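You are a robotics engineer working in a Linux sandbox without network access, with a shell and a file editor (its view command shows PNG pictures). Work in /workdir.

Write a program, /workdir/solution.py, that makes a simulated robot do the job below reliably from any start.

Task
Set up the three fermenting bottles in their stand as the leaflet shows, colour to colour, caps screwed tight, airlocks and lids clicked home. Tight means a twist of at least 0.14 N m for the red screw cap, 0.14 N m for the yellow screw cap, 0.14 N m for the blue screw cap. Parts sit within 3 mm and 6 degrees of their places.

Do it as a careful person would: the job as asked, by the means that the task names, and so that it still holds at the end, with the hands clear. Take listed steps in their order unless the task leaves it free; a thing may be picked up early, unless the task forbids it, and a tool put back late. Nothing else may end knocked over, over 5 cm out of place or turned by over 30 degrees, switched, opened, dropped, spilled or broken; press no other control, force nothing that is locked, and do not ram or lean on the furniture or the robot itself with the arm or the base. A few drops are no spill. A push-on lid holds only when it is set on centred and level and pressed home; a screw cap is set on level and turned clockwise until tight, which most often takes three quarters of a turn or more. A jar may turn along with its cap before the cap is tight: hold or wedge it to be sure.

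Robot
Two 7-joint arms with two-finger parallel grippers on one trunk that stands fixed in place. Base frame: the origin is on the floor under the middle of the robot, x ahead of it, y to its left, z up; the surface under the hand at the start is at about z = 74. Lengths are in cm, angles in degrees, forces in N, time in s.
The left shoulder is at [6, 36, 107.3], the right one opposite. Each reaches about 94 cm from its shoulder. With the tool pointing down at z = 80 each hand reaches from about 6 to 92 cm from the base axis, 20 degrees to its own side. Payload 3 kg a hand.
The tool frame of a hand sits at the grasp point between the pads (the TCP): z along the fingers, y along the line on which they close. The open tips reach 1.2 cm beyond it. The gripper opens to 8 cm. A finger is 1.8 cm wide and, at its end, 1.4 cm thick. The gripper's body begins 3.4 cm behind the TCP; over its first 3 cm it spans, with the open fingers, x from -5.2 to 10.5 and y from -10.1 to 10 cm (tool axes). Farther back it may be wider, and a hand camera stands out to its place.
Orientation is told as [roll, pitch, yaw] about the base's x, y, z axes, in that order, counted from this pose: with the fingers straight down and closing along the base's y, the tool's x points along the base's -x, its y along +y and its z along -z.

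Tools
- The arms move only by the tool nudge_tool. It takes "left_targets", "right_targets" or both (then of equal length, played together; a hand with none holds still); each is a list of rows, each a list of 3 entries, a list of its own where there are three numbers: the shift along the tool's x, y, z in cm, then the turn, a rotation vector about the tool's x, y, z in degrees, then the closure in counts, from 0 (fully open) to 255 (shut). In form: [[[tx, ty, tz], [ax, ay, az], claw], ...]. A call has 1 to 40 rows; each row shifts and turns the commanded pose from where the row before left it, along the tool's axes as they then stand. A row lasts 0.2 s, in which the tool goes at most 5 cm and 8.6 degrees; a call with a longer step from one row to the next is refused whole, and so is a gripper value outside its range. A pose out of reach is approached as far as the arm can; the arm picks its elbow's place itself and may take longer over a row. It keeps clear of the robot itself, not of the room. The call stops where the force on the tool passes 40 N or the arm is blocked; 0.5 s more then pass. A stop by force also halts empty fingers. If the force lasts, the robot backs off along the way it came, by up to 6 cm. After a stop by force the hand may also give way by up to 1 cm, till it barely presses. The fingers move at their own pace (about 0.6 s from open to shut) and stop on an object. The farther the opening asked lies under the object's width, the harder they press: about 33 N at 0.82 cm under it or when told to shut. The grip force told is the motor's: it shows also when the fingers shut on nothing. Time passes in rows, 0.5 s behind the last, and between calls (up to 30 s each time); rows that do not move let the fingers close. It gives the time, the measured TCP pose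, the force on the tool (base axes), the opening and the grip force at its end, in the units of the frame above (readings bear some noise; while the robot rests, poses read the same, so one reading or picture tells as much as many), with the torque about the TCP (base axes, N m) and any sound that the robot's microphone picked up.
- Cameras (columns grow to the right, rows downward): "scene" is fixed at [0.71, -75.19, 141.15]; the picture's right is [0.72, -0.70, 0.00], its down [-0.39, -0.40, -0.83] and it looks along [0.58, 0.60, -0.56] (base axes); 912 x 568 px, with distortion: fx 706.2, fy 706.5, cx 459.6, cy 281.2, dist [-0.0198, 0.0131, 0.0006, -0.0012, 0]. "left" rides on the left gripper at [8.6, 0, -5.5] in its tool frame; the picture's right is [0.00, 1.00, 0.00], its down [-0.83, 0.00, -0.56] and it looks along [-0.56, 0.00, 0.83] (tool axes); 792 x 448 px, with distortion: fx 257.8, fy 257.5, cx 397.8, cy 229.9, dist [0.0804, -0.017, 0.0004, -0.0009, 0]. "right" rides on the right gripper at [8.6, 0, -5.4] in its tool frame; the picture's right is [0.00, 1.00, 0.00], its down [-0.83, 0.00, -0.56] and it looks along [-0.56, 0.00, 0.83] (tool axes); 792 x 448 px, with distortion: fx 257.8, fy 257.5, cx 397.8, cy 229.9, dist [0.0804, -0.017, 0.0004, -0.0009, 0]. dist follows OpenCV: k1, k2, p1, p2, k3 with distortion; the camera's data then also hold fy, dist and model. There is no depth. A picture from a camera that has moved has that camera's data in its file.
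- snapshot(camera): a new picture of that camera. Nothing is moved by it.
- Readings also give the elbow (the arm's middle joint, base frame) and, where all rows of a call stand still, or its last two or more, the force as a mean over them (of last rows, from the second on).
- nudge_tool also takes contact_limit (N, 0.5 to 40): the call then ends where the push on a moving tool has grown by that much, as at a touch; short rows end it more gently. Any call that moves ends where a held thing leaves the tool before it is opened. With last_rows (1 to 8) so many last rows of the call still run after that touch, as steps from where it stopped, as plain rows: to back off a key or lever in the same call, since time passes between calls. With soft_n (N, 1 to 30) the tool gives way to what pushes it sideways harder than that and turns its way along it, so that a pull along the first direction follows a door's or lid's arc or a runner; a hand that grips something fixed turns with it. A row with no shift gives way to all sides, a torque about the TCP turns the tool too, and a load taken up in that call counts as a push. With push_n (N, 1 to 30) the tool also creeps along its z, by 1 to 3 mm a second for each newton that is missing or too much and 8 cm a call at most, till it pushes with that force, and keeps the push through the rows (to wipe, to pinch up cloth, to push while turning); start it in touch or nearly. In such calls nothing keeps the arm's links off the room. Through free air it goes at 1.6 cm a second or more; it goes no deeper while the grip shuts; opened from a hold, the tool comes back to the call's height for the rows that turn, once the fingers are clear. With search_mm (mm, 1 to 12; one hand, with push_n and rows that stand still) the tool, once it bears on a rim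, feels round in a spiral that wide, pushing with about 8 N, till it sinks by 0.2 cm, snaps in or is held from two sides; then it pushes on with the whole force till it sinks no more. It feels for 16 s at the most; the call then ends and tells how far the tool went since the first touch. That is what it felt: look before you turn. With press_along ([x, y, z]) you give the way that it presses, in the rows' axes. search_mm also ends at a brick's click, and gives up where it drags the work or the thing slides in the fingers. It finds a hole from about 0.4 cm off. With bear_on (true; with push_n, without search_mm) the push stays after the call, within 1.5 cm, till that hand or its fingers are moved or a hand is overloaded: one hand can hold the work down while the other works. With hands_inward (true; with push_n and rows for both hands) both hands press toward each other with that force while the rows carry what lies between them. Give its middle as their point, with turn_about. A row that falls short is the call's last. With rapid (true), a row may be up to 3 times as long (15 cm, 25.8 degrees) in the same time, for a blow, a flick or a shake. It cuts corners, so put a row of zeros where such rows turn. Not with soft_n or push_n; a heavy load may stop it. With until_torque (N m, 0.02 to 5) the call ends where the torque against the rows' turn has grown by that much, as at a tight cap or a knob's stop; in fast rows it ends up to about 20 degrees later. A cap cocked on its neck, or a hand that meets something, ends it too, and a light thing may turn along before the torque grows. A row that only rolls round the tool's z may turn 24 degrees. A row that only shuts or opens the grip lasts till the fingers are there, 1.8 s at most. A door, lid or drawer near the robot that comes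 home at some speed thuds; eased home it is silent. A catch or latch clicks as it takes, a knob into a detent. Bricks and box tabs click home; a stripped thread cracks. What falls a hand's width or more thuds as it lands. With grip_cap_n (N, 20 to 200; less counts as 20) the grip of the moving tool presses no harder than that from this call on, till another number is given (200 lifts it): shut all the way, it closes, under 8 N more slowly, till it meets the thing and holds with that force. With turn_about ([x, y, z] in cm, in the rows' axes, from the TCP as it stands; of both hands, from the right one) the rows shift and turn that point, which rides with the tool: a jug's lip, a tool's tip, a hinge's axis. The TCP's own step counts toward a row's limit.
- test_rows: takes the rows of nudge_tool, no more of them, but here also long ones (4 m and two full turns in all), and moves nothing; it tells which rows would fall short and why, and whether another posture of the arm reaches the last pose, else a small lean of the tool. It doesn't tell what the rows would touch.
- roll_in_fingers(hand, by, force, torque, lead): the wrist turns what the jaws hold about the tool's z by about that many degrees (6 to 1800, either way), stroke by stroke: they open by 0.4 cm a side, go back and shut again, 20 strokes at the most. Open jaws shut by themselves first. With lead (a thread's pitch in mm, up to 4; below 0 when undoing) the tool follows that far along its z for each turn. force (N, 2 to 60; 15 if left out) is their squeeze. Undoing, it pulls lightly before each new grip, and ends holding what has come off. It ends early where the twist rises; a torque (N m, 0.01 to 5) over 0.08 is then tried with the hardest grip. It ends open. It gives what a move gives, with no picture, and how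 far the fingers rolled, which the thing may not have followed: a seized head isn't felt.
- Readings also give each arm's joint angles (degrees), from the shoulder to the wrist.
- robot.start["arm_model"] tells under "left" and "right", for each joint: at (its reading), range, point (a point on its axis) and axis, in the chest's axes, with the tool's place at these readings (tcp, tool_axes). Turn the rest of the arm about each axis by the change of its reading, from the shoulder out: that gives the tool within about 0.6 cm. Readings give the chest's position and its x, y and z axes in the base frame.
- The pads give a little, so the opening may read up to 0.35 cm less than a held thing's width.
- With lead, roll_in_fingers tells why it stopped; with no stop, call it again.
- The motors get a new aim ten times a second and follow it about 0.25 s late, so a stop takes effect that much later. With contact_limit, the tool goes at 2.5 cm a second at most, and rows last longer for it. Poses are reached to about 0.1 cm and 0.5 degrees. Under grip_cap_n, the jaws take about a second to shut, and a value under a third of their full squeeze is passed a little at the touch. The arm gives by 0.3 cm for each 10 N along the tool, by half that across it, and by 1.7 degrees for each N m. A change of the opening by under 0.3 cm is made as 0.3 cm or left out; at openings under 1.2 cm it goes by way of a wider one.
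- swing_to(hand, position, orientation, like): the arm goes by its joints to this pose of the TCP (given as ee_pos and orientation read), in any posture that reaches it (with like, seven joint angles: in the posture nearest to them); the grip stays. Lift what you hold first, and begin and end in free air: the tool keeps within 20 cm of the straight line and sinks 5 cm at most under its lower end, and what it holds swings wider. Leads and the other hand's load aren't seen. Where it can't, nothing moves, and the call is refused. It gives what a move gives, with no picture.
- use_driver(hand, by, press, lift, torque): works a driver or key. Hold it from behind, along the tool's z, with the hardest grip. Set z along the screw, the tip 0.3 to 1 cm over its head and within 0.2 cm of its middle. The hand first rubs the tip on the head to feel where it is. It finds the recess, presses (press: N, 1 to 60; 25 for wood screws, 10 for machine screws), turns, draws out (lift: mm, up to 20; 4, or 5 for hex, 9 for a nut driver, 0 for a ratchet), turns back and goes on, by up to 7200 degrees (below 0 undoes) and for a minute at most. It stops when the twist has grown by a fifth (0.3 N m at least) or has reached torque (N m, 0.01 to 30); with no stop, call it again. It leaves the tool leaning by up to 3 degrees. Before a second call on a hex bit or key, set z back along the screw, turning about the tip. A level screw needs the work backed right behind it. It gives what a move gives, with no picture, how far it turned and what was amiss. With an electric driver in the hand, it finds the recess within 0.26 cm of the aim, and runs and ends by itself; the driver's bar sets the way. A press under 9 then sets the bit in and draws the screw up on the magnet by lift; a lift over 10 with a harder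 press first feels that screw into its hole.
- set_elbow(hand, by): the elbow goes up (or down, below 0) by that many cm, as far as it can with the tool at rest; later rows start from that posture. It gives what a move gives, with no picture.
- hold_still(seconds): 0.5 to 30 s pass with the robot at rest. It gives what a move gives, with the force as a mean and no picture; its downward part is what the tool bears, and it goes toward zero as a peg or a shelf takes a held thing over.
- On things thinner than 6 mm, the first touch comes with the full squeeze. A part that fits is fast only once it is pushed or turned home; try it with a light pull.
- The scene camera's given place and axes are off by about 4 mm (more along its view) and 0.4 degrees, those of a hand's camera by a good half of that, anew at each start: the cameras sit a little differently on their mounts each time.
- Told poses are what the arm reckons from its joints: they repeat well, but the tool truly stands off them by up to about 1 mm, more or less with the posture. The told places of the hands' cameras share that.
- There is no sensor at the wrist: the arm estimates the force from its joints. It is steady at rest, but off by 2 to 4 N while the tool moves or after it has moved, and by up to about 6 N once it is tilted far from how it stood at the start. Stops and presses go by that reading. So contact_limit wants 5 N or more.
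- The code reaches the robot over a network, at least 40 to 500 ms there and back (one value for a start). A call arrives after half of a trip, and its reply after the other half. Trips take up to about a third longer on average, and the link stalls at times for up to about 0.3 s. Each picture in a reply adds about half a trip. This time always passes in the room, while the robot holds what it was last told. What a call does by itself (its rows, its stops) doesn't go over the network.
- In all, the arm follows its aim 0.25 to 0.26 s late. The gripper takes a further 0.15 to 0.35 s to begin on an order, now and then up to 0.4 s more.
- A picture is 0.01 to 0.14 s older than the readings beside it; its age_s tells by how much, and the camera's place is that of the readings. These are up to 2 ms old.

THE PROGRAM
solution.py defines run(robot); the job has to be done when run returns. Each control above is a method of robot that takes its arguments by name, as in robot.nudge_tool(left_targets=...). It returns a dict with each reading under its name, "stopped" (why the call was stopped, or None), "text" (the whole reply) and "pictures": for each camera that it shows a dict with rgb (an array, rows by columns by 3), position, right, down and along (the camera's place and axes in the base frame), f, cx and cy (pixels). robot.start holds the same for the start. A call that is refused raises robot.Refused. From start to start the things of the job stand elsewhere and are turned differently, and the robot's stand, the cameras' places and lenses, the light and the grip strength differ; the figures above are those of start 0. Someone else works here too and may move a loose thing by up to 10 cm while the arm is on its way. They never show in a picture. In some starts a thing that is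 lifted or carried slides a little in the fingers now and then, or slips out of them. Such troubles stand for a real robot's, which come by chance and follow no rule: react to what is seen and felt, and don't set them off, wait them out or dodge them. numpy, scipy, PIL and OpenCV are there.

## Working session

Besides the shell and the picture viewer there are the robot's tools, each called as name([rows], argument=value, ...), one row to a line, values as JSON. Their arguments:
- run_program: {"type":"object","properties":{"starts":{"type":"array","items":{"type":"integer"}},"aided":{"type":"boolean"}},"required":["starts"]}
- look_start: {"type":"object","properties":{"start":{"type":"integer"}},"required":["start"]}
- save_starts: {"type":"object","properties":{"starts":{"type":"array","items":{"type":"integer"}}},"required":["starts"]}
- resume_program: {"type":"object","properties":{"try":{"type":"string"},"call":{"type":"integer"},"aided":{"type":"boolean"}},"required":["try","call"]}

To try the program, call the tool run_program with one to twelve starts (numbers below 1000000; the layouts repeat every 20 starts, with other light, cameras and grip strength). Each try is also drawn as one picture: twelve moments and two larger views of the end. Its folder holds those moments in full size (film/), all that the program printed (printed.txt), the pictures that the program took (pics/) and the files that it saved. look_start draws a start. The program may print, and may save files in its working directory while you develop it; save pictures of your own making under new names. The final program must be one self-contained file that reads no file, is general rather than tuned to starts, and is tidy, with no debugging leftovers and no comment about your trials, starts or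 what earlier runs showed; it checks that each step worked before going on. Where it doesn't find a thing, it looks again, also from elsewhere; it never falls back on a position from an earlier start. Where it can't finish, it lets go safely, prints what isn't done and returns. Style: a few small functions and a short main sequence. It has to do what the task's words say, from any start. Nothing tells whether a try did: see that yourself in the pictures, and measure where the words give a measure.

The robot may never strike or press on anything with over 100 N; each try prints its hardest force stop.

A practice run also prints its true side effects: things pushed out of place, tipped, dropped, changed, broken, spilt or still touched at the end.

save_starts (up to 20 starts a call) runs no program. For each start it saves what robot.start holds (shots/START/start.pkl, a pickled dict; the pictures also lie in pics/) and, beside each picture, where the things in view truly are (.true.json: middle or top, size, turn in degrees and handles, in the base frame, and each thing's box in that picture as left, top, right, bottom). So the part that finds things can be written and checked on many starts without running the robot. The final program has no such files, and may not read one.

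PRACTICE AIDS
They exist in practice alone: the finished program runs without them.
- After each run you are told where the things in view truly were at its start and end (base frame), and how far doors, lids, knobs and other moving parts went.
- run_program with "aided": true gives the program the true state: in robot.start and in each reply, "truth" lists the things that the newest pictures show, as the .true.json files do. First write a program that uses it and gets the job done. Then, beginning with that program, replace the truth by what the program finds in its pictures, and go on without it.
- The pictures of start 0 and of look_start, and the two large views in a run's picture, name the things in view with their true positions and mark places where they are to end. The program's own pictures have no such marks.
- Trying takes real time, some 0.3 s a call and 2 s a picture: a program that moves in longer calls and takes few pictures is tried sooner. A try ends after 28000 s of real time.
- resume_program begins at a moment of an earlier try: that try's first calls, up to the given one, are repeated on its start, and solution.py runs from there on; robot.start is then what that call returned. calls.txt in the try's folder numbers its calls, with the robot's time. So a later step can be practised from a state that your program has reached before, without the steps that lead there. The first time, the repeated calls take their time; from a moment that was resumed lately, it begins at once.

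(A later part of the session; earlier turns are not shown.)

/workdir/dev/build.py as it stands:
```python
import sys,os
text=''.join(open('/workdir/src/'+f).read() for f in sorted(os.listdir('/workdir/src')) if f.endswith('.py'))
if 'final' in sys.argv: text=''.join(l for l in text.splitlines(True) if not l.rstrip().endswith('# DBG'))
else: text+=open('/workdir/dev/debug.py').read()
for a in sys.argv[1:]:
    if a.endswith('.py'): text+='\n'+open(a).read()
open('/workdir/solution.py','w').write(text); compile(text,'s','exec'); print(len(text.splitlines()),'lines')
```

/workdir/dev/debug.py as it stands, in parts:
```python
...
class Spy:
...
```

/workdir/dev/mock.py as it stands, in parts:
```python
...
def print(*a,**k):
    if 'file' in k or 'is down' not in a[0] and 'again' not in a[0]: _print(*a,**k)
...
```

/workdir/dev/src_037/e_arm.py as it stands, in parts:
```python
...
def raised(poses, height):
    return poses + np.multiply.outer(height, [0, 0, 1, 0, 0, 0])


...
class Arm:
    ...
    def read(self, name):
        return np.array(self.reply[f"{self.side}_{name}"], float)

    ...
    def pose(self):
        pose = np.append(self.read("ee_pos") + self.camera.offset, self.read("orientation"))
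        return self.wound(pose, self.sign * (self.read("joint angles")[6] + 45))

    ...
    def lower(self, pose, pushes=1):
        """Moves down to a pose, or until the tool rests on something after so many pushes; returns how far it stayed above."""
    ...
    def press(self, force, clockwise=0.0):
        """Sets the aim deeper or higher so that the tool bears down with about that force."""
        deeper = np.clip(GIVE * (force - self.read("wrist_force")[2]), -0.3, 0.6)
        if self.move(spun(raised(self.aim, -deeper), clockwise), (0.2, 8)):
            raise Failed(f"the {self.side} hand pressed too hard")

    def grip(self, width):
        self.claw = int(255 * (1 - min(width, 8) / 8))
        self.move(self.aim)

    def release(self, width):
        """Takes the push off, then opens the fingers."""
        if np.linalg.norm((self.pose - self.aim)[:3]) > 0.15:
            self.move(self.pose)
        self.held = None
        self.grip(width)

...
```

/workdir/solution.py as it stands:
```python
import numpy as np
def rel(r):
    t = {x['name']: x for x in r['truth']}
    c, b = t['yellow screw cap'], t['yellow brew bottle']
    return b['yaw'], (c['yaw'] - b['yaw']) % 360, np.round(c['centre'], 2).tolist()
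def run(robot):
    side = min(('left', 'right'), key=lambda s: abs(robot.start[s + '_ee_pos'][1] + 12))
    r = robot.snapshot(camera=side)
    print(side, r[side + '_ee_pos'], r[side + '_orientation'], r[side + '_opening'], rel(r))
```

```bash
cd /workdir && cat > dev/t_twist.py <<'E'
def run(robot):
    robot = Spy(robot)
    r = robot.hold_still(seconds=0.5)
    side = min(("left", "right"), key=lambda s: abs(r[s + "_ee_pos"][1] + 12))
    robot.start = dict(r, arm_model={side: dict(point=[[6, 36 * (1 if side == "left" else -1), 0]])}, pictures={side: dict(rgb=np.ones((448, 792, 3)))})
    arm = Arm(robot, side); arm.claw = int(255 * (1 - 5.95 / 8))
    start = raised(arm.pose, -HOVER); print(side, start)
    arm.go(raised(start, 3)); arm.lower(raised(start, 0.42)); turned = 0
    for n in range(4):
        s = raised(start, 0.05 + 0.42 * max(0, 1 - turned / THREAD))
        arm.go(s, s, pace=(1.2, 8)); arm.grip(0); arm.press(22); arm.press(22); R = []
        while not R or len(R) < 40 and arm.pose[2] > s[2] - 0.55:
            arm.press(22, 7); turned += 7
            R.append([arm.read("ft_torque")[2], (arm.pose[5] - arm.aim[5]) / 1.7, arm.read("wrist_force")[2]])
        print("stroke", n, len(R), "twist, twist by the arm's give, push", np.mean(R, 0).round(3).tolist())
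        arm.release(5.95)
    arm.go(raised(arm.aim, HOVER))
E
python dev/build.py dev/t_twist.py
```

```text
1571 lines
```

resume_program(try="038_start915", call=272, aided=true)

```text
start 915: the program ran to its end; ended at 629 s after 187 calls; force stops 0; side effects: none; picture: runs/041_start915/film.png
truly, at the start (base frame, cm): bottle stand middle [57.3, -11.7, 75.5], turned -86.0 degrees; red brew bottle middle [75.3, 19.6, 80.3], turned -98.0 degrees; red neck ring middle [55.2, 16.4, 74.5], turned -58.0 degrees; airlock bell middle [60.1, -34.2, 75.5], turned 51.0 degrees; yellow brew bottle middle [67.9, 28.7, 80.3], turned 151.0 degrees; yellow neck ring middle [44.1, 29.9, 74.5], turned -179.0 degrees; airlock bell middle [47.5, -41.9, 75.5], turned 77.0 degrees; blue brew bottle middle [52.3, 7.8, 80.3], turned -96.0 degrees; blue neck ring middle [44.7, 11.4, 74.5], turned -65.0 degrees; airlock bell middle [76.5, -46.1, 75.5], turned -42.0 degrees; red screw cap middle [58.1, 29.4, 75.1], turned 104.0 degrees; red airlock middle [54.9, -47.9, 75.5], turned -160.0 degrees; red vented lid middle [67.7, -11.6, 75.0], turned 174.0 degrees; yellow screw cap middle [77.5, 28.2, 75.1], turned 89.0 degrees; yellow airlock middle [74.2, -37.6, 75.5], turned 114.0 degrees; yellow vented lid middle [67.5, -30.6, 75.0], turned -146.0 degrees
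truly, at the end (base frame, cm): bottle stand middle [57.3, -11.7, 75.5], turned -86.0 degrees; red brew bottle middle [56.7, -3.7, 81.3], turned -127.0 degrees; red neck ring middle [56.7, -3.7, 85.2], turned -89.0 degrees; airlock bell middle [60.1, -34.2, 75.5], turned 51.0 degrees; yellow brew bottle middle [57.2, -11.7, 81.3], turned -95.0 degrees; yellow neck ring middle [57.2, -11.8, 85.2], turned -73.0 degrees; airlock bell middle [47.5, -41.9, 75.5], turned 77.0 degrees; blue brew bottle middle [57.8, -19.7, 81.3], turned -135.0 degrees; blue neck ring middle [57.9, -19.7, 85.2], turned -95.0 degrees; airlock bell middle [76.5, -46.1, 75.5], turned -42.0 degrees; red screw cap middle [58.1, 29.4, 75.1], turned 104.0 degrees; red airlock middle [54.9, -47.9, 75.5], turned -160.0 degrees; red vented lid middle [64.1, 12.1, 75.0], turned 124.0 degrees; yellow screw cap middle [57.2, -11.7, 87.4], turned 24.0 degrees; yellow airlock middle [74.2, -37.6, 75.5], turned 114.0 degrees; yellow vented lid middle [67.5, -30.6, 75.0], turned -146.0 degrees
left [ 57.11 -11.76  87.68   0.1    0.    49.8 ]
stroke 0 40 twist, twist by the arm's give, push [-0.073, 0.191, 21.855]
stroke 1 40 twist, twist by the arm's give, push [-0.078, 0.238, 21.91]
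stroke 2 40 twist, twist by the arm's give, push [0.122, 0.394, 21.95]
stroke 3 40 twist, twist by the arm's give, push [0.096, 0.36, 21.925]
```

```bash
cd /workdir && ls && cat src/g_job.py
```

```text
__pycache__
dev
pics
runs
shots
solution.py
src
start0
# ---------------------------------------------------------------- looking round

OUTLOOKS = {"left": [(40, 34), (47, 6), (64, 10), (56, 40)],
            "right": [(43, -24), (59, -22), (64, -52), (54, -74), (40, -78), (50, -56)]}
CLOSE = (8, 6, 4, 3, 2, 2)  # pixels within which edges are sought in a close view, round by round


def rest_pose(arm):
    return np.array([32, 64 * arm.sign, 110, 0, 0, 0.0])


def travel(arm, world, goal):
    """Takes the hand to a pose, fast only where there is plenty of room."""
    if abs(goal - arm.aim).max() > 1:
        obstacles = world.obstacles()
        way = next((w for w in routes(arm, obstacles, goal)[:12] if arm.can_follow(w)), None)
        if way is None:
            arm.shunned.append(goal)
            raise Failed(f"the {arm.side} arm finds no way")
        for pose in way:
            roomy = arm.clearance(obstacles, trail([arm.aim, pose], 2.5, 12), arm.balls()).min() > 4.5
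            arm.go(pose, pace=FAST if roomy and pose[2] > arm.aim[2] - 3 else SLOW)


def park(arms, world, but=None):
    """Takes the hands to their rest poses, and there unwinds a shoulder that has crept round."""
    for arm in arms:
        if arm is not but or arm.crept > 80:
            travel(arm, world, rest_pose(arm))
        if arm.crept > 20 and apart(arm.aim, rest_pose(arm)) < 2:
            arm.swing(rest_pose(arm))


def tour(arms, aside):
    """Pictures of the whole table from high above it, taken from the rest poses and back."""
    views = []
    for arm in arms:
        arm.grip(8)
        for x, y in OUTLOOKS[arm.side]:
            arm.go(np.array([x - abs(aside), y + aside, 110, 0, 15, 0]), pace=FAST)
            views.append(arm.look())
        arm.go(rest_pose(arm), pace=FAST)
    return views


def calibrate(arm, stand, leaflet):
    """Finds the camera's fix from views round the stand; returns the stand as this arm sees it."""
    place, views = np.array([min(stand.top[0] - 2, leaflet[:, 0].min() - 10), stand.top[1], 0]), []
    outward = azimuth(place - arm.shoulder)
    poses = [np.array([*place[:2], z, 0, pitch, outward - arm.sign * yaw])
             for yaw, pitch, z in [(0, -25, 97), (-90, 0, 94), (0, 0, 94), (90, 0, 94), (180, 0, 94), (90, 25, 95)]]
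    arm.go(raised(poses[0], 10), pace=FAST)
    for pose in poses:
        if arm.can_follow([pose]):
            arm.go(pose, pace=FAST)
            views.append(arm.look())
    arm.go(raised(arm.aim, 10), rest_pose(arm), pace=FAST)
    return stand.refined(views, [1, 1, 0.05, 1e-3, 1e-3, 3] + [0.2] * 6, (14, 12, 10, *CLOSE))


def survey(arms):
    """Finds the stand, the parts and the obstacles, and brings both arms to agree on where they are."""
    for arm in arms:
        arm.go(raised(arm.aim, 110 - arm.aim[2]), rest_pose(arm), pace=FAST)
    for aside in (0, 6, -6):
        views = tour(arms, aside)
        if stand := find_stand(views):
            break
    else:
        raise Failed("the stand is not to be seen")
    leaflet, _ = backdrop(views, stand)
    seen = [calibrate(arm, stand, leaflet) for arm in arms]
    stand = Stand(np.append(np.mean([s.top[:2] for s in seen], 0), TABLE + STAND_SIZE[2]), seen[0].yaw)
    for arm, own in zip(arms, seen):
        arm.camera.offset = stand.top - own.top
        arm.aim = arm.pose
    world = World(stand, *backdrop(views, stand))
    world.find_parts(views)
    world.find_clutter(views)
    world.find_spots()
    note_world(arms, world, seen)  # DBG
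    return world


def on_table(view, part):
    """A loose part as a close view shows it: much as it was, or else stood up or fallen over."""
    def fitted(axes):
        rough = max((match(view, rested(part, axis), 1.5) for axis in axes), key=lambda p: p.score)
        fine = refine([view], [rough], [0.2, 0.2, 1e-3, 1e-3, 1e-3, 5 if rough.lying else 1e-3], CLOSE[2:])
        return replace(fine, score=rough.score + fine.score)

    seen = fitted(heading(azimuth(part.axis) + np.arange(-30, 31, 10)) if part.lying else [part.axis])
    if seen.score < 1.45 or part.tumbled:
        axes = resting_axes(part.kind, fallen=True) + [-UP, -seen.axis] * (part.kind == "cap")
        others = [replace(fitted([a]), tumbled=True) for a in axes if part.kind not in CUPS or a[2] or a @ part.axis > -0.1]
        seen = max([seen, *others], key=lambda p: p.score + 0.15 * (p is seen and part.kind != "cap"))
    note_fit("loose", part, seen)  # DBG
    return way_round([view], seen) if seen.tumbled else seen


def in_fingers(view, pose, held):
    """The held part as a view shows it; it may have slid or swung between the pads."""
    part, axes, fits = in_room(pose, held), frame(pose).T, []
    for x, z, swing in grid(*[[0, -0.4, 0.4, -0.8, 0.8]] * 2, [0, -5, 5]).reshape(-1, 3):
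        about = turn(swing * axes[1])
        guess = replace(part, centre=pose[:3] + about @ (part.centre - pose[:3]) + [x, 0, z] @ axes, axis=about @ part.axis)
        fits.append(refine([view], [guess], [0.2, 0.05, 0.2, 0.5, 2 if swing else 0.5, 0.5], (7, 5, 3, 2), axes))
    stiffness = 0.004 * max(HALF[part.kind], 3)
    return max(fits, key=lambda p: p.score - 0.1 * np.linalg.norm(p.centre - part.centre) - stiffness * angle(p.axis, part.axis))


def true_to_colour(view, world, hider):
    """Of the colour that a view shows on the stand's strips and the stacks, the share that belongs there."""
    hiders, own, total = [hider, *sum(world.stacks.values(), [])], 0, 1
    for colour, stack in world.stacks.items():
        strip = line(*world.stand.at(HOLE[colour] + np.array([-2.8, 2.8]), STRIP_ASIDE))
        points = visible_edges(view, [strip, *(circle(painted_middle(p), UP, RADIUS[p.kind] + 0.03) for p in stack)], hiders)[0]
        if len(points):
            seen = {c: view.sample(view.maps[c], points[None]).sum() for c in COLOURS}
            own, total = own + seen[colour], total + sum(seen.values())
    return own / total


def seat_in_view(view, world, kind, colour, hider):
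    """A part's seat as a close view shows it, by the stack under it or, while that is mere glass, by the stand."""
    seat, stack, fits = world.seat(kind, colour), world.stacks[colour][:STEPS.index(kind)], []
    spread = [0.25, 0.25, 0.15] + [0.01] * 3
    for start in grid(*[[0, -0.35, 0.35]] * 2, [0]).reshape(-1, 3):
        if len(stack) > 1:
            guess = [replace(p, centre=p.centre + start) for p in stack[:4]]
            fit = refine([view], guess, spread, CLOSE, hiders=[hider, *stack[4:]])
            fits.append((fit.score, fit.centre - stack[:4][-1].centre))
        else:
            guess = replace(world.stand, top=world.stand.top + start)
            fit = guess.refined([view], spread, CLOSE, [hider, *sum(world.stacks.values(), [])])
            fits.append((fit.score, fit.top - world.stand.top))
    score, shift = max(fits, key=lambda f: f[0] - 0.2 * np.linalg.norm(f[1]))
    log("SEAT", round(score, 2), shift, round(true_to_colour(view, world, hider), 2))  # DBG
    if score < 0.35 or true_to_colour(view, world, hider) < 0.5:
        raise Failed(f"the seat of the {seat} is not where it was")
    return replace(seat, centre=seat.centre + shift, score=score)


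def height_over_seat(view, world, kind, colour, expected):
    """How far over its seat a view shows a part that has been put there."""
    seat = seat_in_view(view, world, kind, colour, world.seat(kind, colour))
    part, hiders = replace(seat, centre=seat.centre + expected * UP), world.stacks[colour] * (kind == "bell")
    fits = [refine([view], [part], [0.08, 0.08, 0.3, 1, 1, 1], reaches, hiders=hiders) for reaches in (CLOSE, CLOSE[3:])]
    fit = max(fits, key=lambda p: p.score)
    log("SITS", part, round(fit.score, 2), round(match(view, part, 0.3).score, 2), fit.centre - part.centre, err(seat))  # DBG
    if fit.score + match(view, part, 0.3).score < 1 or abs(fit.centre[2] - part.centre[2]) > 0.9:
        raise Failed(f"the {part} is not on its seat")
    world.centre_stack(colour, fit.centre)
    return fit.centre[2] - seat.centre[2]


# ---------------------------------------------------------------- doing

# How far over its seat a part first meets what takes it, and how far over it a light push leaves it.
ENTRY = {"bottle": 2.0, "ring": 2.9, "cap": 1.5, "airlock": 1.8, "bell": 3.0, "lid": 1.7}
RESTS = {"bottle": 0.0, "ring": 0.0, "cap": 0.42, "airlock": 0.15, "bell": 0.3, "lid": 0.3}
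CLICKS = ("airlock", "lid")
NUDGES = [(0, 0), (0, 0), (0.22, 0), (-0.22, 0), (0, 0.22), (0, -0.22), (0.45, 0), (-0.45, 0)]
TIGHT, CAP_PUSH, THREAD = 0.14, 22.0, 540.0  # N m, N, degrees


def pick(arm, world, part, grasp):
    """Takes a loose part off the table."""
    width = span(in_tool(grasp, part))
    arm.grip(width + PLAY)
    travel(arm, world, raised(grasp, HOVER))
    arm.shunned.append(grasp)  # until it has worked
    for _ in range(2):
        before, seen = replace(part), on_table(arm.look(), part)
        if seen.score < 1.05:
            world.loose.remove(part)
            raise Failed(f"the {part} is not where it was")
        part.centre, part.axis, part.tumbled = seen.centre, seen.axis, seen.tumbled
        swung = wrapped(azimuth(part.axis) - azimuth(before.axis)) if part.lying else 0
        if angle(part.axis, before.axis) > 40:
            raise Failed(f"the {part} does not rest as it seemed to")
        grasp = grasps(part, grasp[4], [grasp[5] + swung])[0]
        arm.go(raised(grasp, HOVER - 1))
        if apart(part.centre, before.centre) < 0.6:
            break
    if arm.lower(grasp) > 0.3:
        raise Failed(f"something is in the way of the {part}")
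    arm.grip(0)
    if abs(arm.read("opening") - width) > 0.4:
        raise Failed(f"the fingers missed the {part}")
    arm.held = in_tool(arm.pose, part)
    arm.held.centre[1] = 0
    arm.shunned.pop()
    world.loose.remove(part)
    note_held("picked", arm)  # DBG
    arm.go(raised(arm.aim, HOVER))


def put_aside(arms, arm, world, sag=1.5):
    """Sets the held part down on free table; it may hang lower in the fingers than it seems to, by up to sag."""
    pose = reachable(arm, world, ways_to_put_aside(arms, arm, world))
    if pose is None:
        raise Failed(f"there is no room for the {arm.held}")
    travel(arm, world, raised(pose, 4.5))
    if arm.lower(raised(pose, -0.3)) > sag + 0.3:
        arm.shunned.append(pose)
        raise Failed(f"the {arm.held} does not get down to the table")
    world.loose.append(settled(in_room(pose, arm.held)))
    arm.release(span(arm.held) + PLAY)
    arm.go(raised(arm.aim, HOVER))


def drag(arms, world, part):
    """Drags a part that no hand can grasp into the open."""
    for _, arm, pose, way in ways_to_drag(arms, world, part)[:24:4]:
        park(arms, world, but=arm)
        if reachable(arm, world, [(0, pose)]) is not None:
            log("DRAG", part, part.centre, arm.side, pose, way)  # DBG
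            arm.grip(0)
            travel(arm, world, raised(pose, HOVER))
            arm.lower(raised(pose, -1.3))
            arm.press(8)
            arm.move(arm.aim + way, CREEP, contact_limit=20)
            return arm.go(raised(arm.aim, HOVER))


def shift(arms, world, part):
    """Moves a part from where it is hard to mount to where that is easy."""
    for _, arm, picks in ways_to_grasp(arms, world, part)[:6]:
        park(arms, world, but=arm)
        if (grasp := reachable(arm, world, picks)) is not None:
            log("SHIFT", part, part.centre, arm.side, grasp, picks[0][0])  # DBG
            pick(arm, world, part, grasp)
            return put_aside(arms, arm, world)
    drag(arms, world, part)
    raise Failed(f"no hand could grasp the {part}")


def make_room(arms, world):
    """Moves the parts that the bottles would hem in."""
    for part in [p for p in world.loose if p.kind != "bottle"]:
        later = world.ahead(part.kind)
        if cheapest(plans(arms, later, part, world.stack_for(part))) > AWKWARD:
            if cheapest(ways_to_grasp(arms, world, part)) + 1 < cheapest(ways_to_grasp(arms, later, part)):
                shift(arms, world, part)


def fetch(arms, world, seat, colour, limit):
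    """Picks up the part for a seat, if it can be mounted in one go at less than that cost; returns the arm that has it."""
    options = [(*plan, part) for part in world.loose_for(seat) for plan in plans(arms, world, part, colour)]
    for cost, arm, picks, puts, part in sorted((o for o in options if o[0] < limit), key=lambda o: o[0]):
        park(arms, world, but=arm)
        if (grasp := reachable(arm, world, picks)) is not None and reachable(arm, world, puts) is not None:
            log("FETCH", part, part.centre, arm.side, grasp, round(cost, 2))  # DBG
            pick(arm, world, part, grasp)
            return arm


def aligned(arm, world, colour, yaw):
    """The pose that brings the held part onto its seat, from one view of both."""
    note_held("hover", arm, world.seat(arm.held.kind, colour))  # DBG
    view = arm.look()
    part = in_fingers(view, arm.pose, arm.held)
    log("HELD", round(part.score, 2), in_tool(arm.pose, part).centre - arm.held.centre, round(upright_pitch(in_tool(arm.pose, part)) - upright_pitch(arm.held), 1), err(part))  # DBG
    if part.score < 0.5:
        raise Failed(f"the {part} has shifted too far in the fingers")
    arm.held = in_tool(arm.pose, part)
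    return settings(arm.held, seat_in_view(view, world, part.kind, colour, part).centre, upright_pitch(arm.held), [yaw])[0]


def insert(arm, world, colour, pose):
    """Lowers the held part onto its seat; where it lands on a rim, lifts it, looks again and tries a little aside."""
    kind = arm.held.kind
    for nudge in NUDGES:
        arm.go(raised(pose, ENTRY[kind] + 2))
        pose = aligned(arm, world, colour, pose[5])
        pose[:3] += nudge @ heading(pose[5] + np.array([0, 90]))
        arm.go(raised(pose, ENTRY[kind] + 0.6))
        arm.heard = ""
        if arm.lower(raised(pose, RESTS[kind] - 0.4), pushes=5) < 0.8:
            return
    raise Failed(f"the {arm.held} does not go in")


def press_home(arm):
    """Presses down, harder and harder, until there is a click."""
    lowest = arm.pose[2] - 1.2
    while "snap" not in arm.heard:
        if arm.read("wrist_force")[2] > 31 or arm.pose[2] < lowest or arm.move(raised(arm.aim, -0.2), CREEP):
            if "snap" not in arm.heard:
                raise Failed(f"the {arm.held} did not click")


def check_seated(arm, world, kind, colour):
    height_over_seat(arm.look(), world, kind, colour, RESTS[kind] * (kind == "cap"))
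    world.stacks[colour].append(world.seat(kind, colour))


def press_again(arm, part, yaw):
    """Presses a mounted part down, which may be home already and then gives no click."""
    arm.grip(WIDTH[part.kind] + ROOMY)
    arm.lower(grasps(part, 0, [yaw])[0])
    arm.grip(0)
    arm.heard = ""
    with suppress(Failed):
        press_home(arm)
    arm.release(WIDTH[part.kind] + ROOMY)
    arm.go(raised(arm.aim, HOVER))


def seated(arms, world, seat, colour):
    """Whether a look from a new side shows a part on its seat."""
    obstacles, poses = world.obstacles(world.stacks[colour]), grasps(seat, 0, YAWS)
    outlooks = [(cost, arm, pose) for arm in arms for cost, pose in ranked(arm, obstacles, poses, WIDTH[seat.kind] + ROOMY)]
    for _, arm, pose in sorted(outlooks, key=lambda outlook: outlook[0])[:1]:
        arm.shunned.append(pose)
        park(arms, world, but=arm)
        travel(arm, world, raised(pose, HOVER))
        with suppress(Failed):
            check_seated(arm, world, seat.kind, colour)
    found = len(world.stacks[colour]) > STEPS.index(seat.kind)
    if found and seat.kind in CLICKS:
        press_again(arm, world.stacks[colour][-1], pose[5])
    return found


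def mount(arms, world, kind, colour):
    """Fetches a part, puts it on its seat and checks that it is there; one that has gone astray may be there already."""
    seat = world.seat(kind, colour)
    astray = sum(not p.tumbled for p in world.loose_for(seat)) < world.wanted().count((kind, seat.colour))
    if len(world.stacks[colour]) > STEPS.index(kind) or astray and seated(arms, world, seat, colour):
        return
    if not world.loose_for(seat):
        raise Failed(f"the {seat} is not to be seen")
    arm = fetch(arms, world, seat, colour, AWKWARD)
    if arm is None:
        shift(arms, world, world.loose_for(seat)[0])
        arm = fetch(arms, world, seat, colour, TOO_DEAR)
    pose = arm and reachable(arm, world, ways_to_seat(arm, world.obstacles(world.stacks[colour]), arm.held, seat))
    if pose is None:
        raise Failed(f"no hand gets the {seat} to its seat")
    travel(arm, world, raised(pose, ENTRY[kind] + 2))
    insert(arm, world, colour, pose)
    if kind in CLICKS:
        press_home(arm)
    note_held("in", arm, seat)  # DBG
    arm.release(span(arm.held) + ROOMY)
    arm.go(raised(arm.aim, HOVER))
    note_held("after", arm, seat)  # DBG
    check_seated(arm, world, kind, colour)


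def stroke(arm, start, length):
    """Grips the cap, bears down so that its bottle stays put, and turns; returns how far, and the mean twist."""
    arm.go(start, start, pace=(1.2, 8))
    arm.grip(0)
    if abs(arm.read("opening") - WIDTH["cap"]) > 0.4:
        raise Failed("the fingers missed the cap")
    arm.press(CAP_PUSH)
    arm.press(CAP_PUSH)
    twists = []
    while not twists or len(twists) < 6 and arm.pose[2] > start[2] - 0.55:
        arm.press(CAP_PUSH, length / 6)
        twists.append(arm.read("ft_torque")[2])
        note_turn(arm, STATE["cap"])  # DBG
    if arm.pose[2] < start[2] - 1.2:
        raise Failed("the fingers slid off the cap")
    arm.release(WIDTH["cap"] + ROOMY)
    return len(twists) * length / 6, np.mean(twists)


def tighten(arms, world, colour):
    """Screws a cap down by two turns or more, until a stroke takes enough more twist than the free-running first."""
    cap = world.stacks[colour][-1]
    arm, length, start = max(((a, *longest_stroke(a, world, cap)) for a in arms), key=lambda o: o[1] + 0.5 * o[0].aim[0])
    log("TIGHTEN", colour, arm.side, length, start); STATE["cap"] = cap  # DBG
    if length < 45:
        raise Failed(f"no hand has room to turn the {cap}")
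    park(arms, world, but=arm)
    arm.grip(WIDTH["cap"] + ROOMY)
    travel(arm, world, raised(start, HOVER))
    note_held("cap", arm, cap)  # DBG
    start[:3] += seat_in_view(arm.look(), world, "cap", colour, replace(cap, centre=cap.centre + RESTS["cap"] * UP)).centre - cap.centre
    arm.go(raised(start, 3))
    if arm.lower(raised(start, RESTS["cap"])) > 0.3:
        arm.shunned.append(start)
        raise Failed(f"something is in the way of the {cap}")
    turned, twists = 0, []
    while turned < 720 or twists[-1] - twists[0] < TIGHT and turned < 1400:
        degrees, twist = stroke(arm, raised(start, 0.05 + RESTS["cap"] * max(0, 1 - turned / THREAD)), length)
        turned, twists = turned + degrees, [*twists, twist]
    arm.go(raised(arm.aim, HOVER))
    note_held("tight", arm, cap)  # DBG
    if height_over_seat(arm.look(), world, "cap", colour, 0) > 0.3:
        raise Failed(f"the {cap} is not screwed down")
    twist = twists[-1] - twists[0]
    print(f"the {cap} is tight" if twist >= TIGHT else f"not done: the {cap} is down but may be slack", f"({twist:.2f} N m)")
    log("TWISTS", np.array(twists))  # DBG


def empty_hands(arms, world):
    """Lifts the hands, puts down what they hold and parks them; where that fails, first goes back by the joints."""
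    for by_joints in (False, False, True, True, True):
        try:
            for arm in arms:
                if arm.held is None:
                    arm.release(max(arm.read("opening") + PLAY, 3))
                arm.move(raised(arm.aim, np.clip(109 - arm.aim[2], 0, 30 if by_joints else HOVER)))
                arm.aim = arm.pose
                if by_joints:
                    arm.swing(rest_pose(arm))
                if arm.held:
                    arm.look()  # DBG
                    put_aside(arms, arm, world, 4 if by_joints else 1.5)
            return park(arms, world)
        except Failed as trouble:
            print(f"{trouble}; backing off")
            log("FAILED2", trouble)  # DBG
    raise Failed("the hands do not get clear")


def persist(step, arms, world, *what):
    """Tries a step until it works, looking the table over again after each failure; tells whether it did."""
    for aside in (0, 5, -5) * 3:
        try:
            step(arms, world, *what)
            return True
        except Failed as trouble:
            print(f"{trouble}; looking again")
            log("FAILED", trouble)  # DBG
        empty_hands(arms, world)
        views = tour(arms, aside)
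        world.follow_stand(views)
        world.find_parts(views, fallen=True)
        note_loose(world)  # DBG
    return False


def run(robot):
    robot = Spy(robot)  # DBG
    arms, undone = [Arm(robot, side) for side in ("left", "right")], {}
    try:
        world = survey(arms)
        persist(make_room, arms, world)
        for kind in STEPS:
            for colour in (c for c in COLOURS if c not in undone):
                if not persist(mount, arms, world, kind, colour) or kind == "cap" and not persist(tighten, arms, world, colour):
                    undone[colour] = kind
        empty_hands(arms, world)
    except Failed as trouble:
        print("not done:", trouble)
    finally:  # DBG
        dump()  # DBG
    for colour, kind in undone.items():
        print(f"not done: the {colour} bottle from its {kind} on")
```

```bash
cd /workdir && cat dev/mock.py && cat dev/build.py && cat dev/last.py && cat dev/t_twist.py
```

```text
# dry run of the job logic: ideal kinematics, perception patched
import os,sys,pickle,time
os.makedirs('/tmp/mock',exist_ok=True); os.chdir('/tmp/mock')
exec(''.join(open('/workdir/src/'+f).read() for f in sorted(os.listdir('/workdir/src')) if f.endswith('.py'))+open('/workdir/dev/debug.py').read())
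class Mock:
    Refused=RuntimeError
    def __init__(s,l):
        s.start=pickle.load(open(f'/workdir/shots/{l}/start.pkl','rb')); s.t=0; s.calls=0; s.pics=0; s.tests=0
        s.p={a:np.array(s.start[a+'_ee_pos'],float) for a in('left','right')}
        s.R={a:frame(np.array([0,0,0,*s.start[a+'_orientation']],float)) for a in s.p}
        s.w={a:8.0 for a in s.p}; s.j={a:s.start[a+'_joint angles'][6] for a in s.p}; s.yaw={a:0.0 for a in s.p}
    def reply(s):
        r=dict(stopped=None,time_s=round(s.t,1))
        for a,arm in zip(s.p,ARMS):
            e=Rotation.from_matrix(s.R[a]*[-1,1,-1]).as_euler('xyz',degrees=True)
            r.update({a+'_ee_pos':s.p[a].copy(),a+'_orientation':e,a+'_opening':s.w[a],a+'_wrist_force':[0,0,26 if STATE.get('stroke') else 0],a+'_ft_torque':[0,0,STATE.get('tz',0)],
              a+'_joint angles':[0]*6+[arm.twist(np.array([*s.p[a],*e[:2],e[2]+360*round((s.yaw[a]-e[2])/360)]))*arm.sign-45]})
        return r
    def nudge_tool(s,left_targets=None,right_targets=None,contact_limit=None):
        a='left' if left_targets else 'right'; rows=left_targets or right_targets; assert len(rows)<=40; s.calls+=1
        for t,r,c in rows:
            assert np.linalg.norm(t)<=5 and np.linalg.norm(r)<=8.6,(t,r); assert 0<=c<=255
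            s.p[a]=s.p[a]+s.R[a]@t; s.R[a]=s.R[a]@turn(r); s.t+=0.2
            y=Rotation.from_matrix(s.R[a]*[-1,1,-1]).as_euler('xyz',degrees=True)[2]; s.yaw[a]+=(y-s.yaw[a]+180)%360-180
            s.w[a]=STATE['width'] if c==255 else 8*(1-c/255)
        s.t+=0.8
        r=s.reply()
        if contact_limit: r['heard']='snap'
        return r
    def test_rows(s,**k): s.tests+=1; assert len(list(k.values())[0])<=40; return {}
    def snapshot(s,camera): s.pics+=1; return dict(pictures={camera:s.start['pictures'][camera]})
ARMS=[]
def survey(arms):
    ARMS[:]=arms
    d=pickle.load(open(f'/tmp/v{L}.pkl','rb')); w=World(Stand(*d['stand']),d['leaflet'],d['wall'])
    w.loose=[Part(*p) for p in d['loose']]; w.find_spots()
    global relief
    relief=lambda v:d['tops'][d['tops'][:,2]<83]
    global rack; rack=lambda *a:d.get('rack',np.empty((0,3)))
    w.find_clutter(None)
    for arm in arms: arm.go(raised(arm.aim, 110 - arm.aim[2]), rest_pose(arm), pace=FAST)
    return w
_match,_refine,_pick,_stroke,_mount,_if=match,refine,pick,stroke,mount,in_fingers
REAL='real' in sys.argv
def match(view,part,slack):
    if REAL: _match(view,part,slack)
    return replace(part,score=1.0)
def refine(views,parts,*a,**k):
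    if REAL: _refine(views,parts,*a,**k)
    return replace(parts[-1],score=1.0)
if not REAL: Stand.refined=lambda s,*a,**k:replace(s,score=1.0)
def pick(arm,world,part,grasp): STATE['width']=span(in_tool(grasp,part)); return _pick(arm,world,part,grasp)
def stroke(arm,start,length):
    STATE['width']=3.6; STATE['stroke']=1; r=_stroke(arm,start,length); STATE['tz']=STATE.get('tz',0)+0.1; STATE['stroke']=0; OUT.append(f'[{length:.0f}]') if length<170 else 0; return r
def tour(*a): return []
true_to_colour=lambda *a:1.0
World.follow_stand=lambda *a:None
World.find_parts=lambda *a,**k:None
_log=log
def log(*a):
    _log(*a)
    if a[0]=='SHIFT': OUT.append(f'SHIFT {a[1]} {a[2][:2].round()} p{a[4][4]:.0f} {a[5]:.1f};')
    if a[0]=='FETCH' and a[5]>2.8: OUT.append(f'{a[1]} {a[2][:2].round()} p{a[4][4]:.0f} {a[5]};')
    if a[0]=='FAILED': OUT.append(f'FAILED {a[1]};')
_print=print
def print(*a,**k):
    if 'file' in k or 'is down' not in a[0] and 'again' not in a[0]: _print(*a,**k)
for L in [int(a) for a in sys.argv[1:] if a.isdigit()]:
    OUT=[]; m=Mock(L); t0=time.process_time(); KEPT.clear(); run(m)
    _print(L,'time',round(m.t),'calls',m.calls,'tests',m.tests,'pics',m.pics,'cpu',round(time.process_time()-t0),' '.join(OUT),flush=True)
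import sys,os
text=''.join(open('/workdir/src/'+f).read() for f in sorted(os.listdir('/workdir/src')) if f.endswith('.py'))
if 'final' in sys.argv: text=''.join(l for l in text.splitlines(True) if not l.rstrip().endswith('# DBG'))
else: text+=open('/workdir/dev/debug.py').read()
for a in sys.argv[1:]:
    if a.endswith('.py'): text+='\n'+open(a).read()
open('/workdir/solution.py','w').write(text); compile(text,'s','exec'); print(len(text.splitlines()),'lines')
# the last pictures of each try (the look after each of the three lids) and the end frame
import sys,glob,cv2,numpy as np
sys.path.insert(0,'/workdir/dev')
from util import tile
ims=[]
for d in sorted(glob.glob(f'/workdir/runs/{sys.argv[1]}*'))[int(sys.argv[2]):int(sys.argv[3])]:
    fs=sorted(glob.glob(d+'/pics/*.png'),key=lambda f:int(f.split('/')[-1].split('_')[0]))
    im=cv2.imread(sorted(glob.glob(d+'/film/*'))[-1]); im=cv2.resize(im[60:330,140:520],(563,400),interpolation=cv2.INTER_CUBIC)
    cv2.putText(im,d.split('start')[-1],(4,20),0,.7,(255,255,255),2)
    h=cv2.resize(cv2.imread(fs[-1])[10:330,220:580],(450,400),interpolation=cv2.INTER_CUBIC)
    ims.append(np.hstack([im,h]))
cv2.imwrite('/tmp/a.png',tile(ims,2))
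def run(robot):
    robot = Spy(robot)
    r = robot.hold_still(seconds=0.5)
    side = min(("left", "right"), key=lambda s: abs(r[s + "_ee_pos"][1] + 12))
    robot.start = dict(r, arm_model={side: dict(point=[[6, 36 * (1 if side == "left" else -1), 0]])}, pictures={side: dict(rgb=np.ones((448, 792, 3)))})
    arm = Arm(robot, side); arm.claw = int(255 * (1 - 5.95 / 8))
    start = raised(arm.pose, -HOVER); print(side, start)
    arm.go(raised(start, 3)); arm.lower(raised(start, 0.42)); turned = 0
    for n in range(4):
        s = raised(start, 0.05 + 0.42 * max(0, 1 - turned / THREAD))
        arm.go(s, s, pace=(1.2, 8)); arm.grip(0); arm.press(22); arm.press(22); R = []
        while not R or len(R) < 40 and arm.pose[2] > s[2] - 0.55:
            arm.press(22, 7); turned += 7
            R.append([arm.read("ft_torque")[2], (arm.pose[5] - arm.aim[5]) / 1.7, arm.read("wrist_force")[2]])
        print("stroke", n, len(R), "twist, twist by the arm's give, push", np.mean(R, 0).round(3).tolist())
        arm.release(5.95)
    arm.go(raised(arm.aim, HOVER))
```

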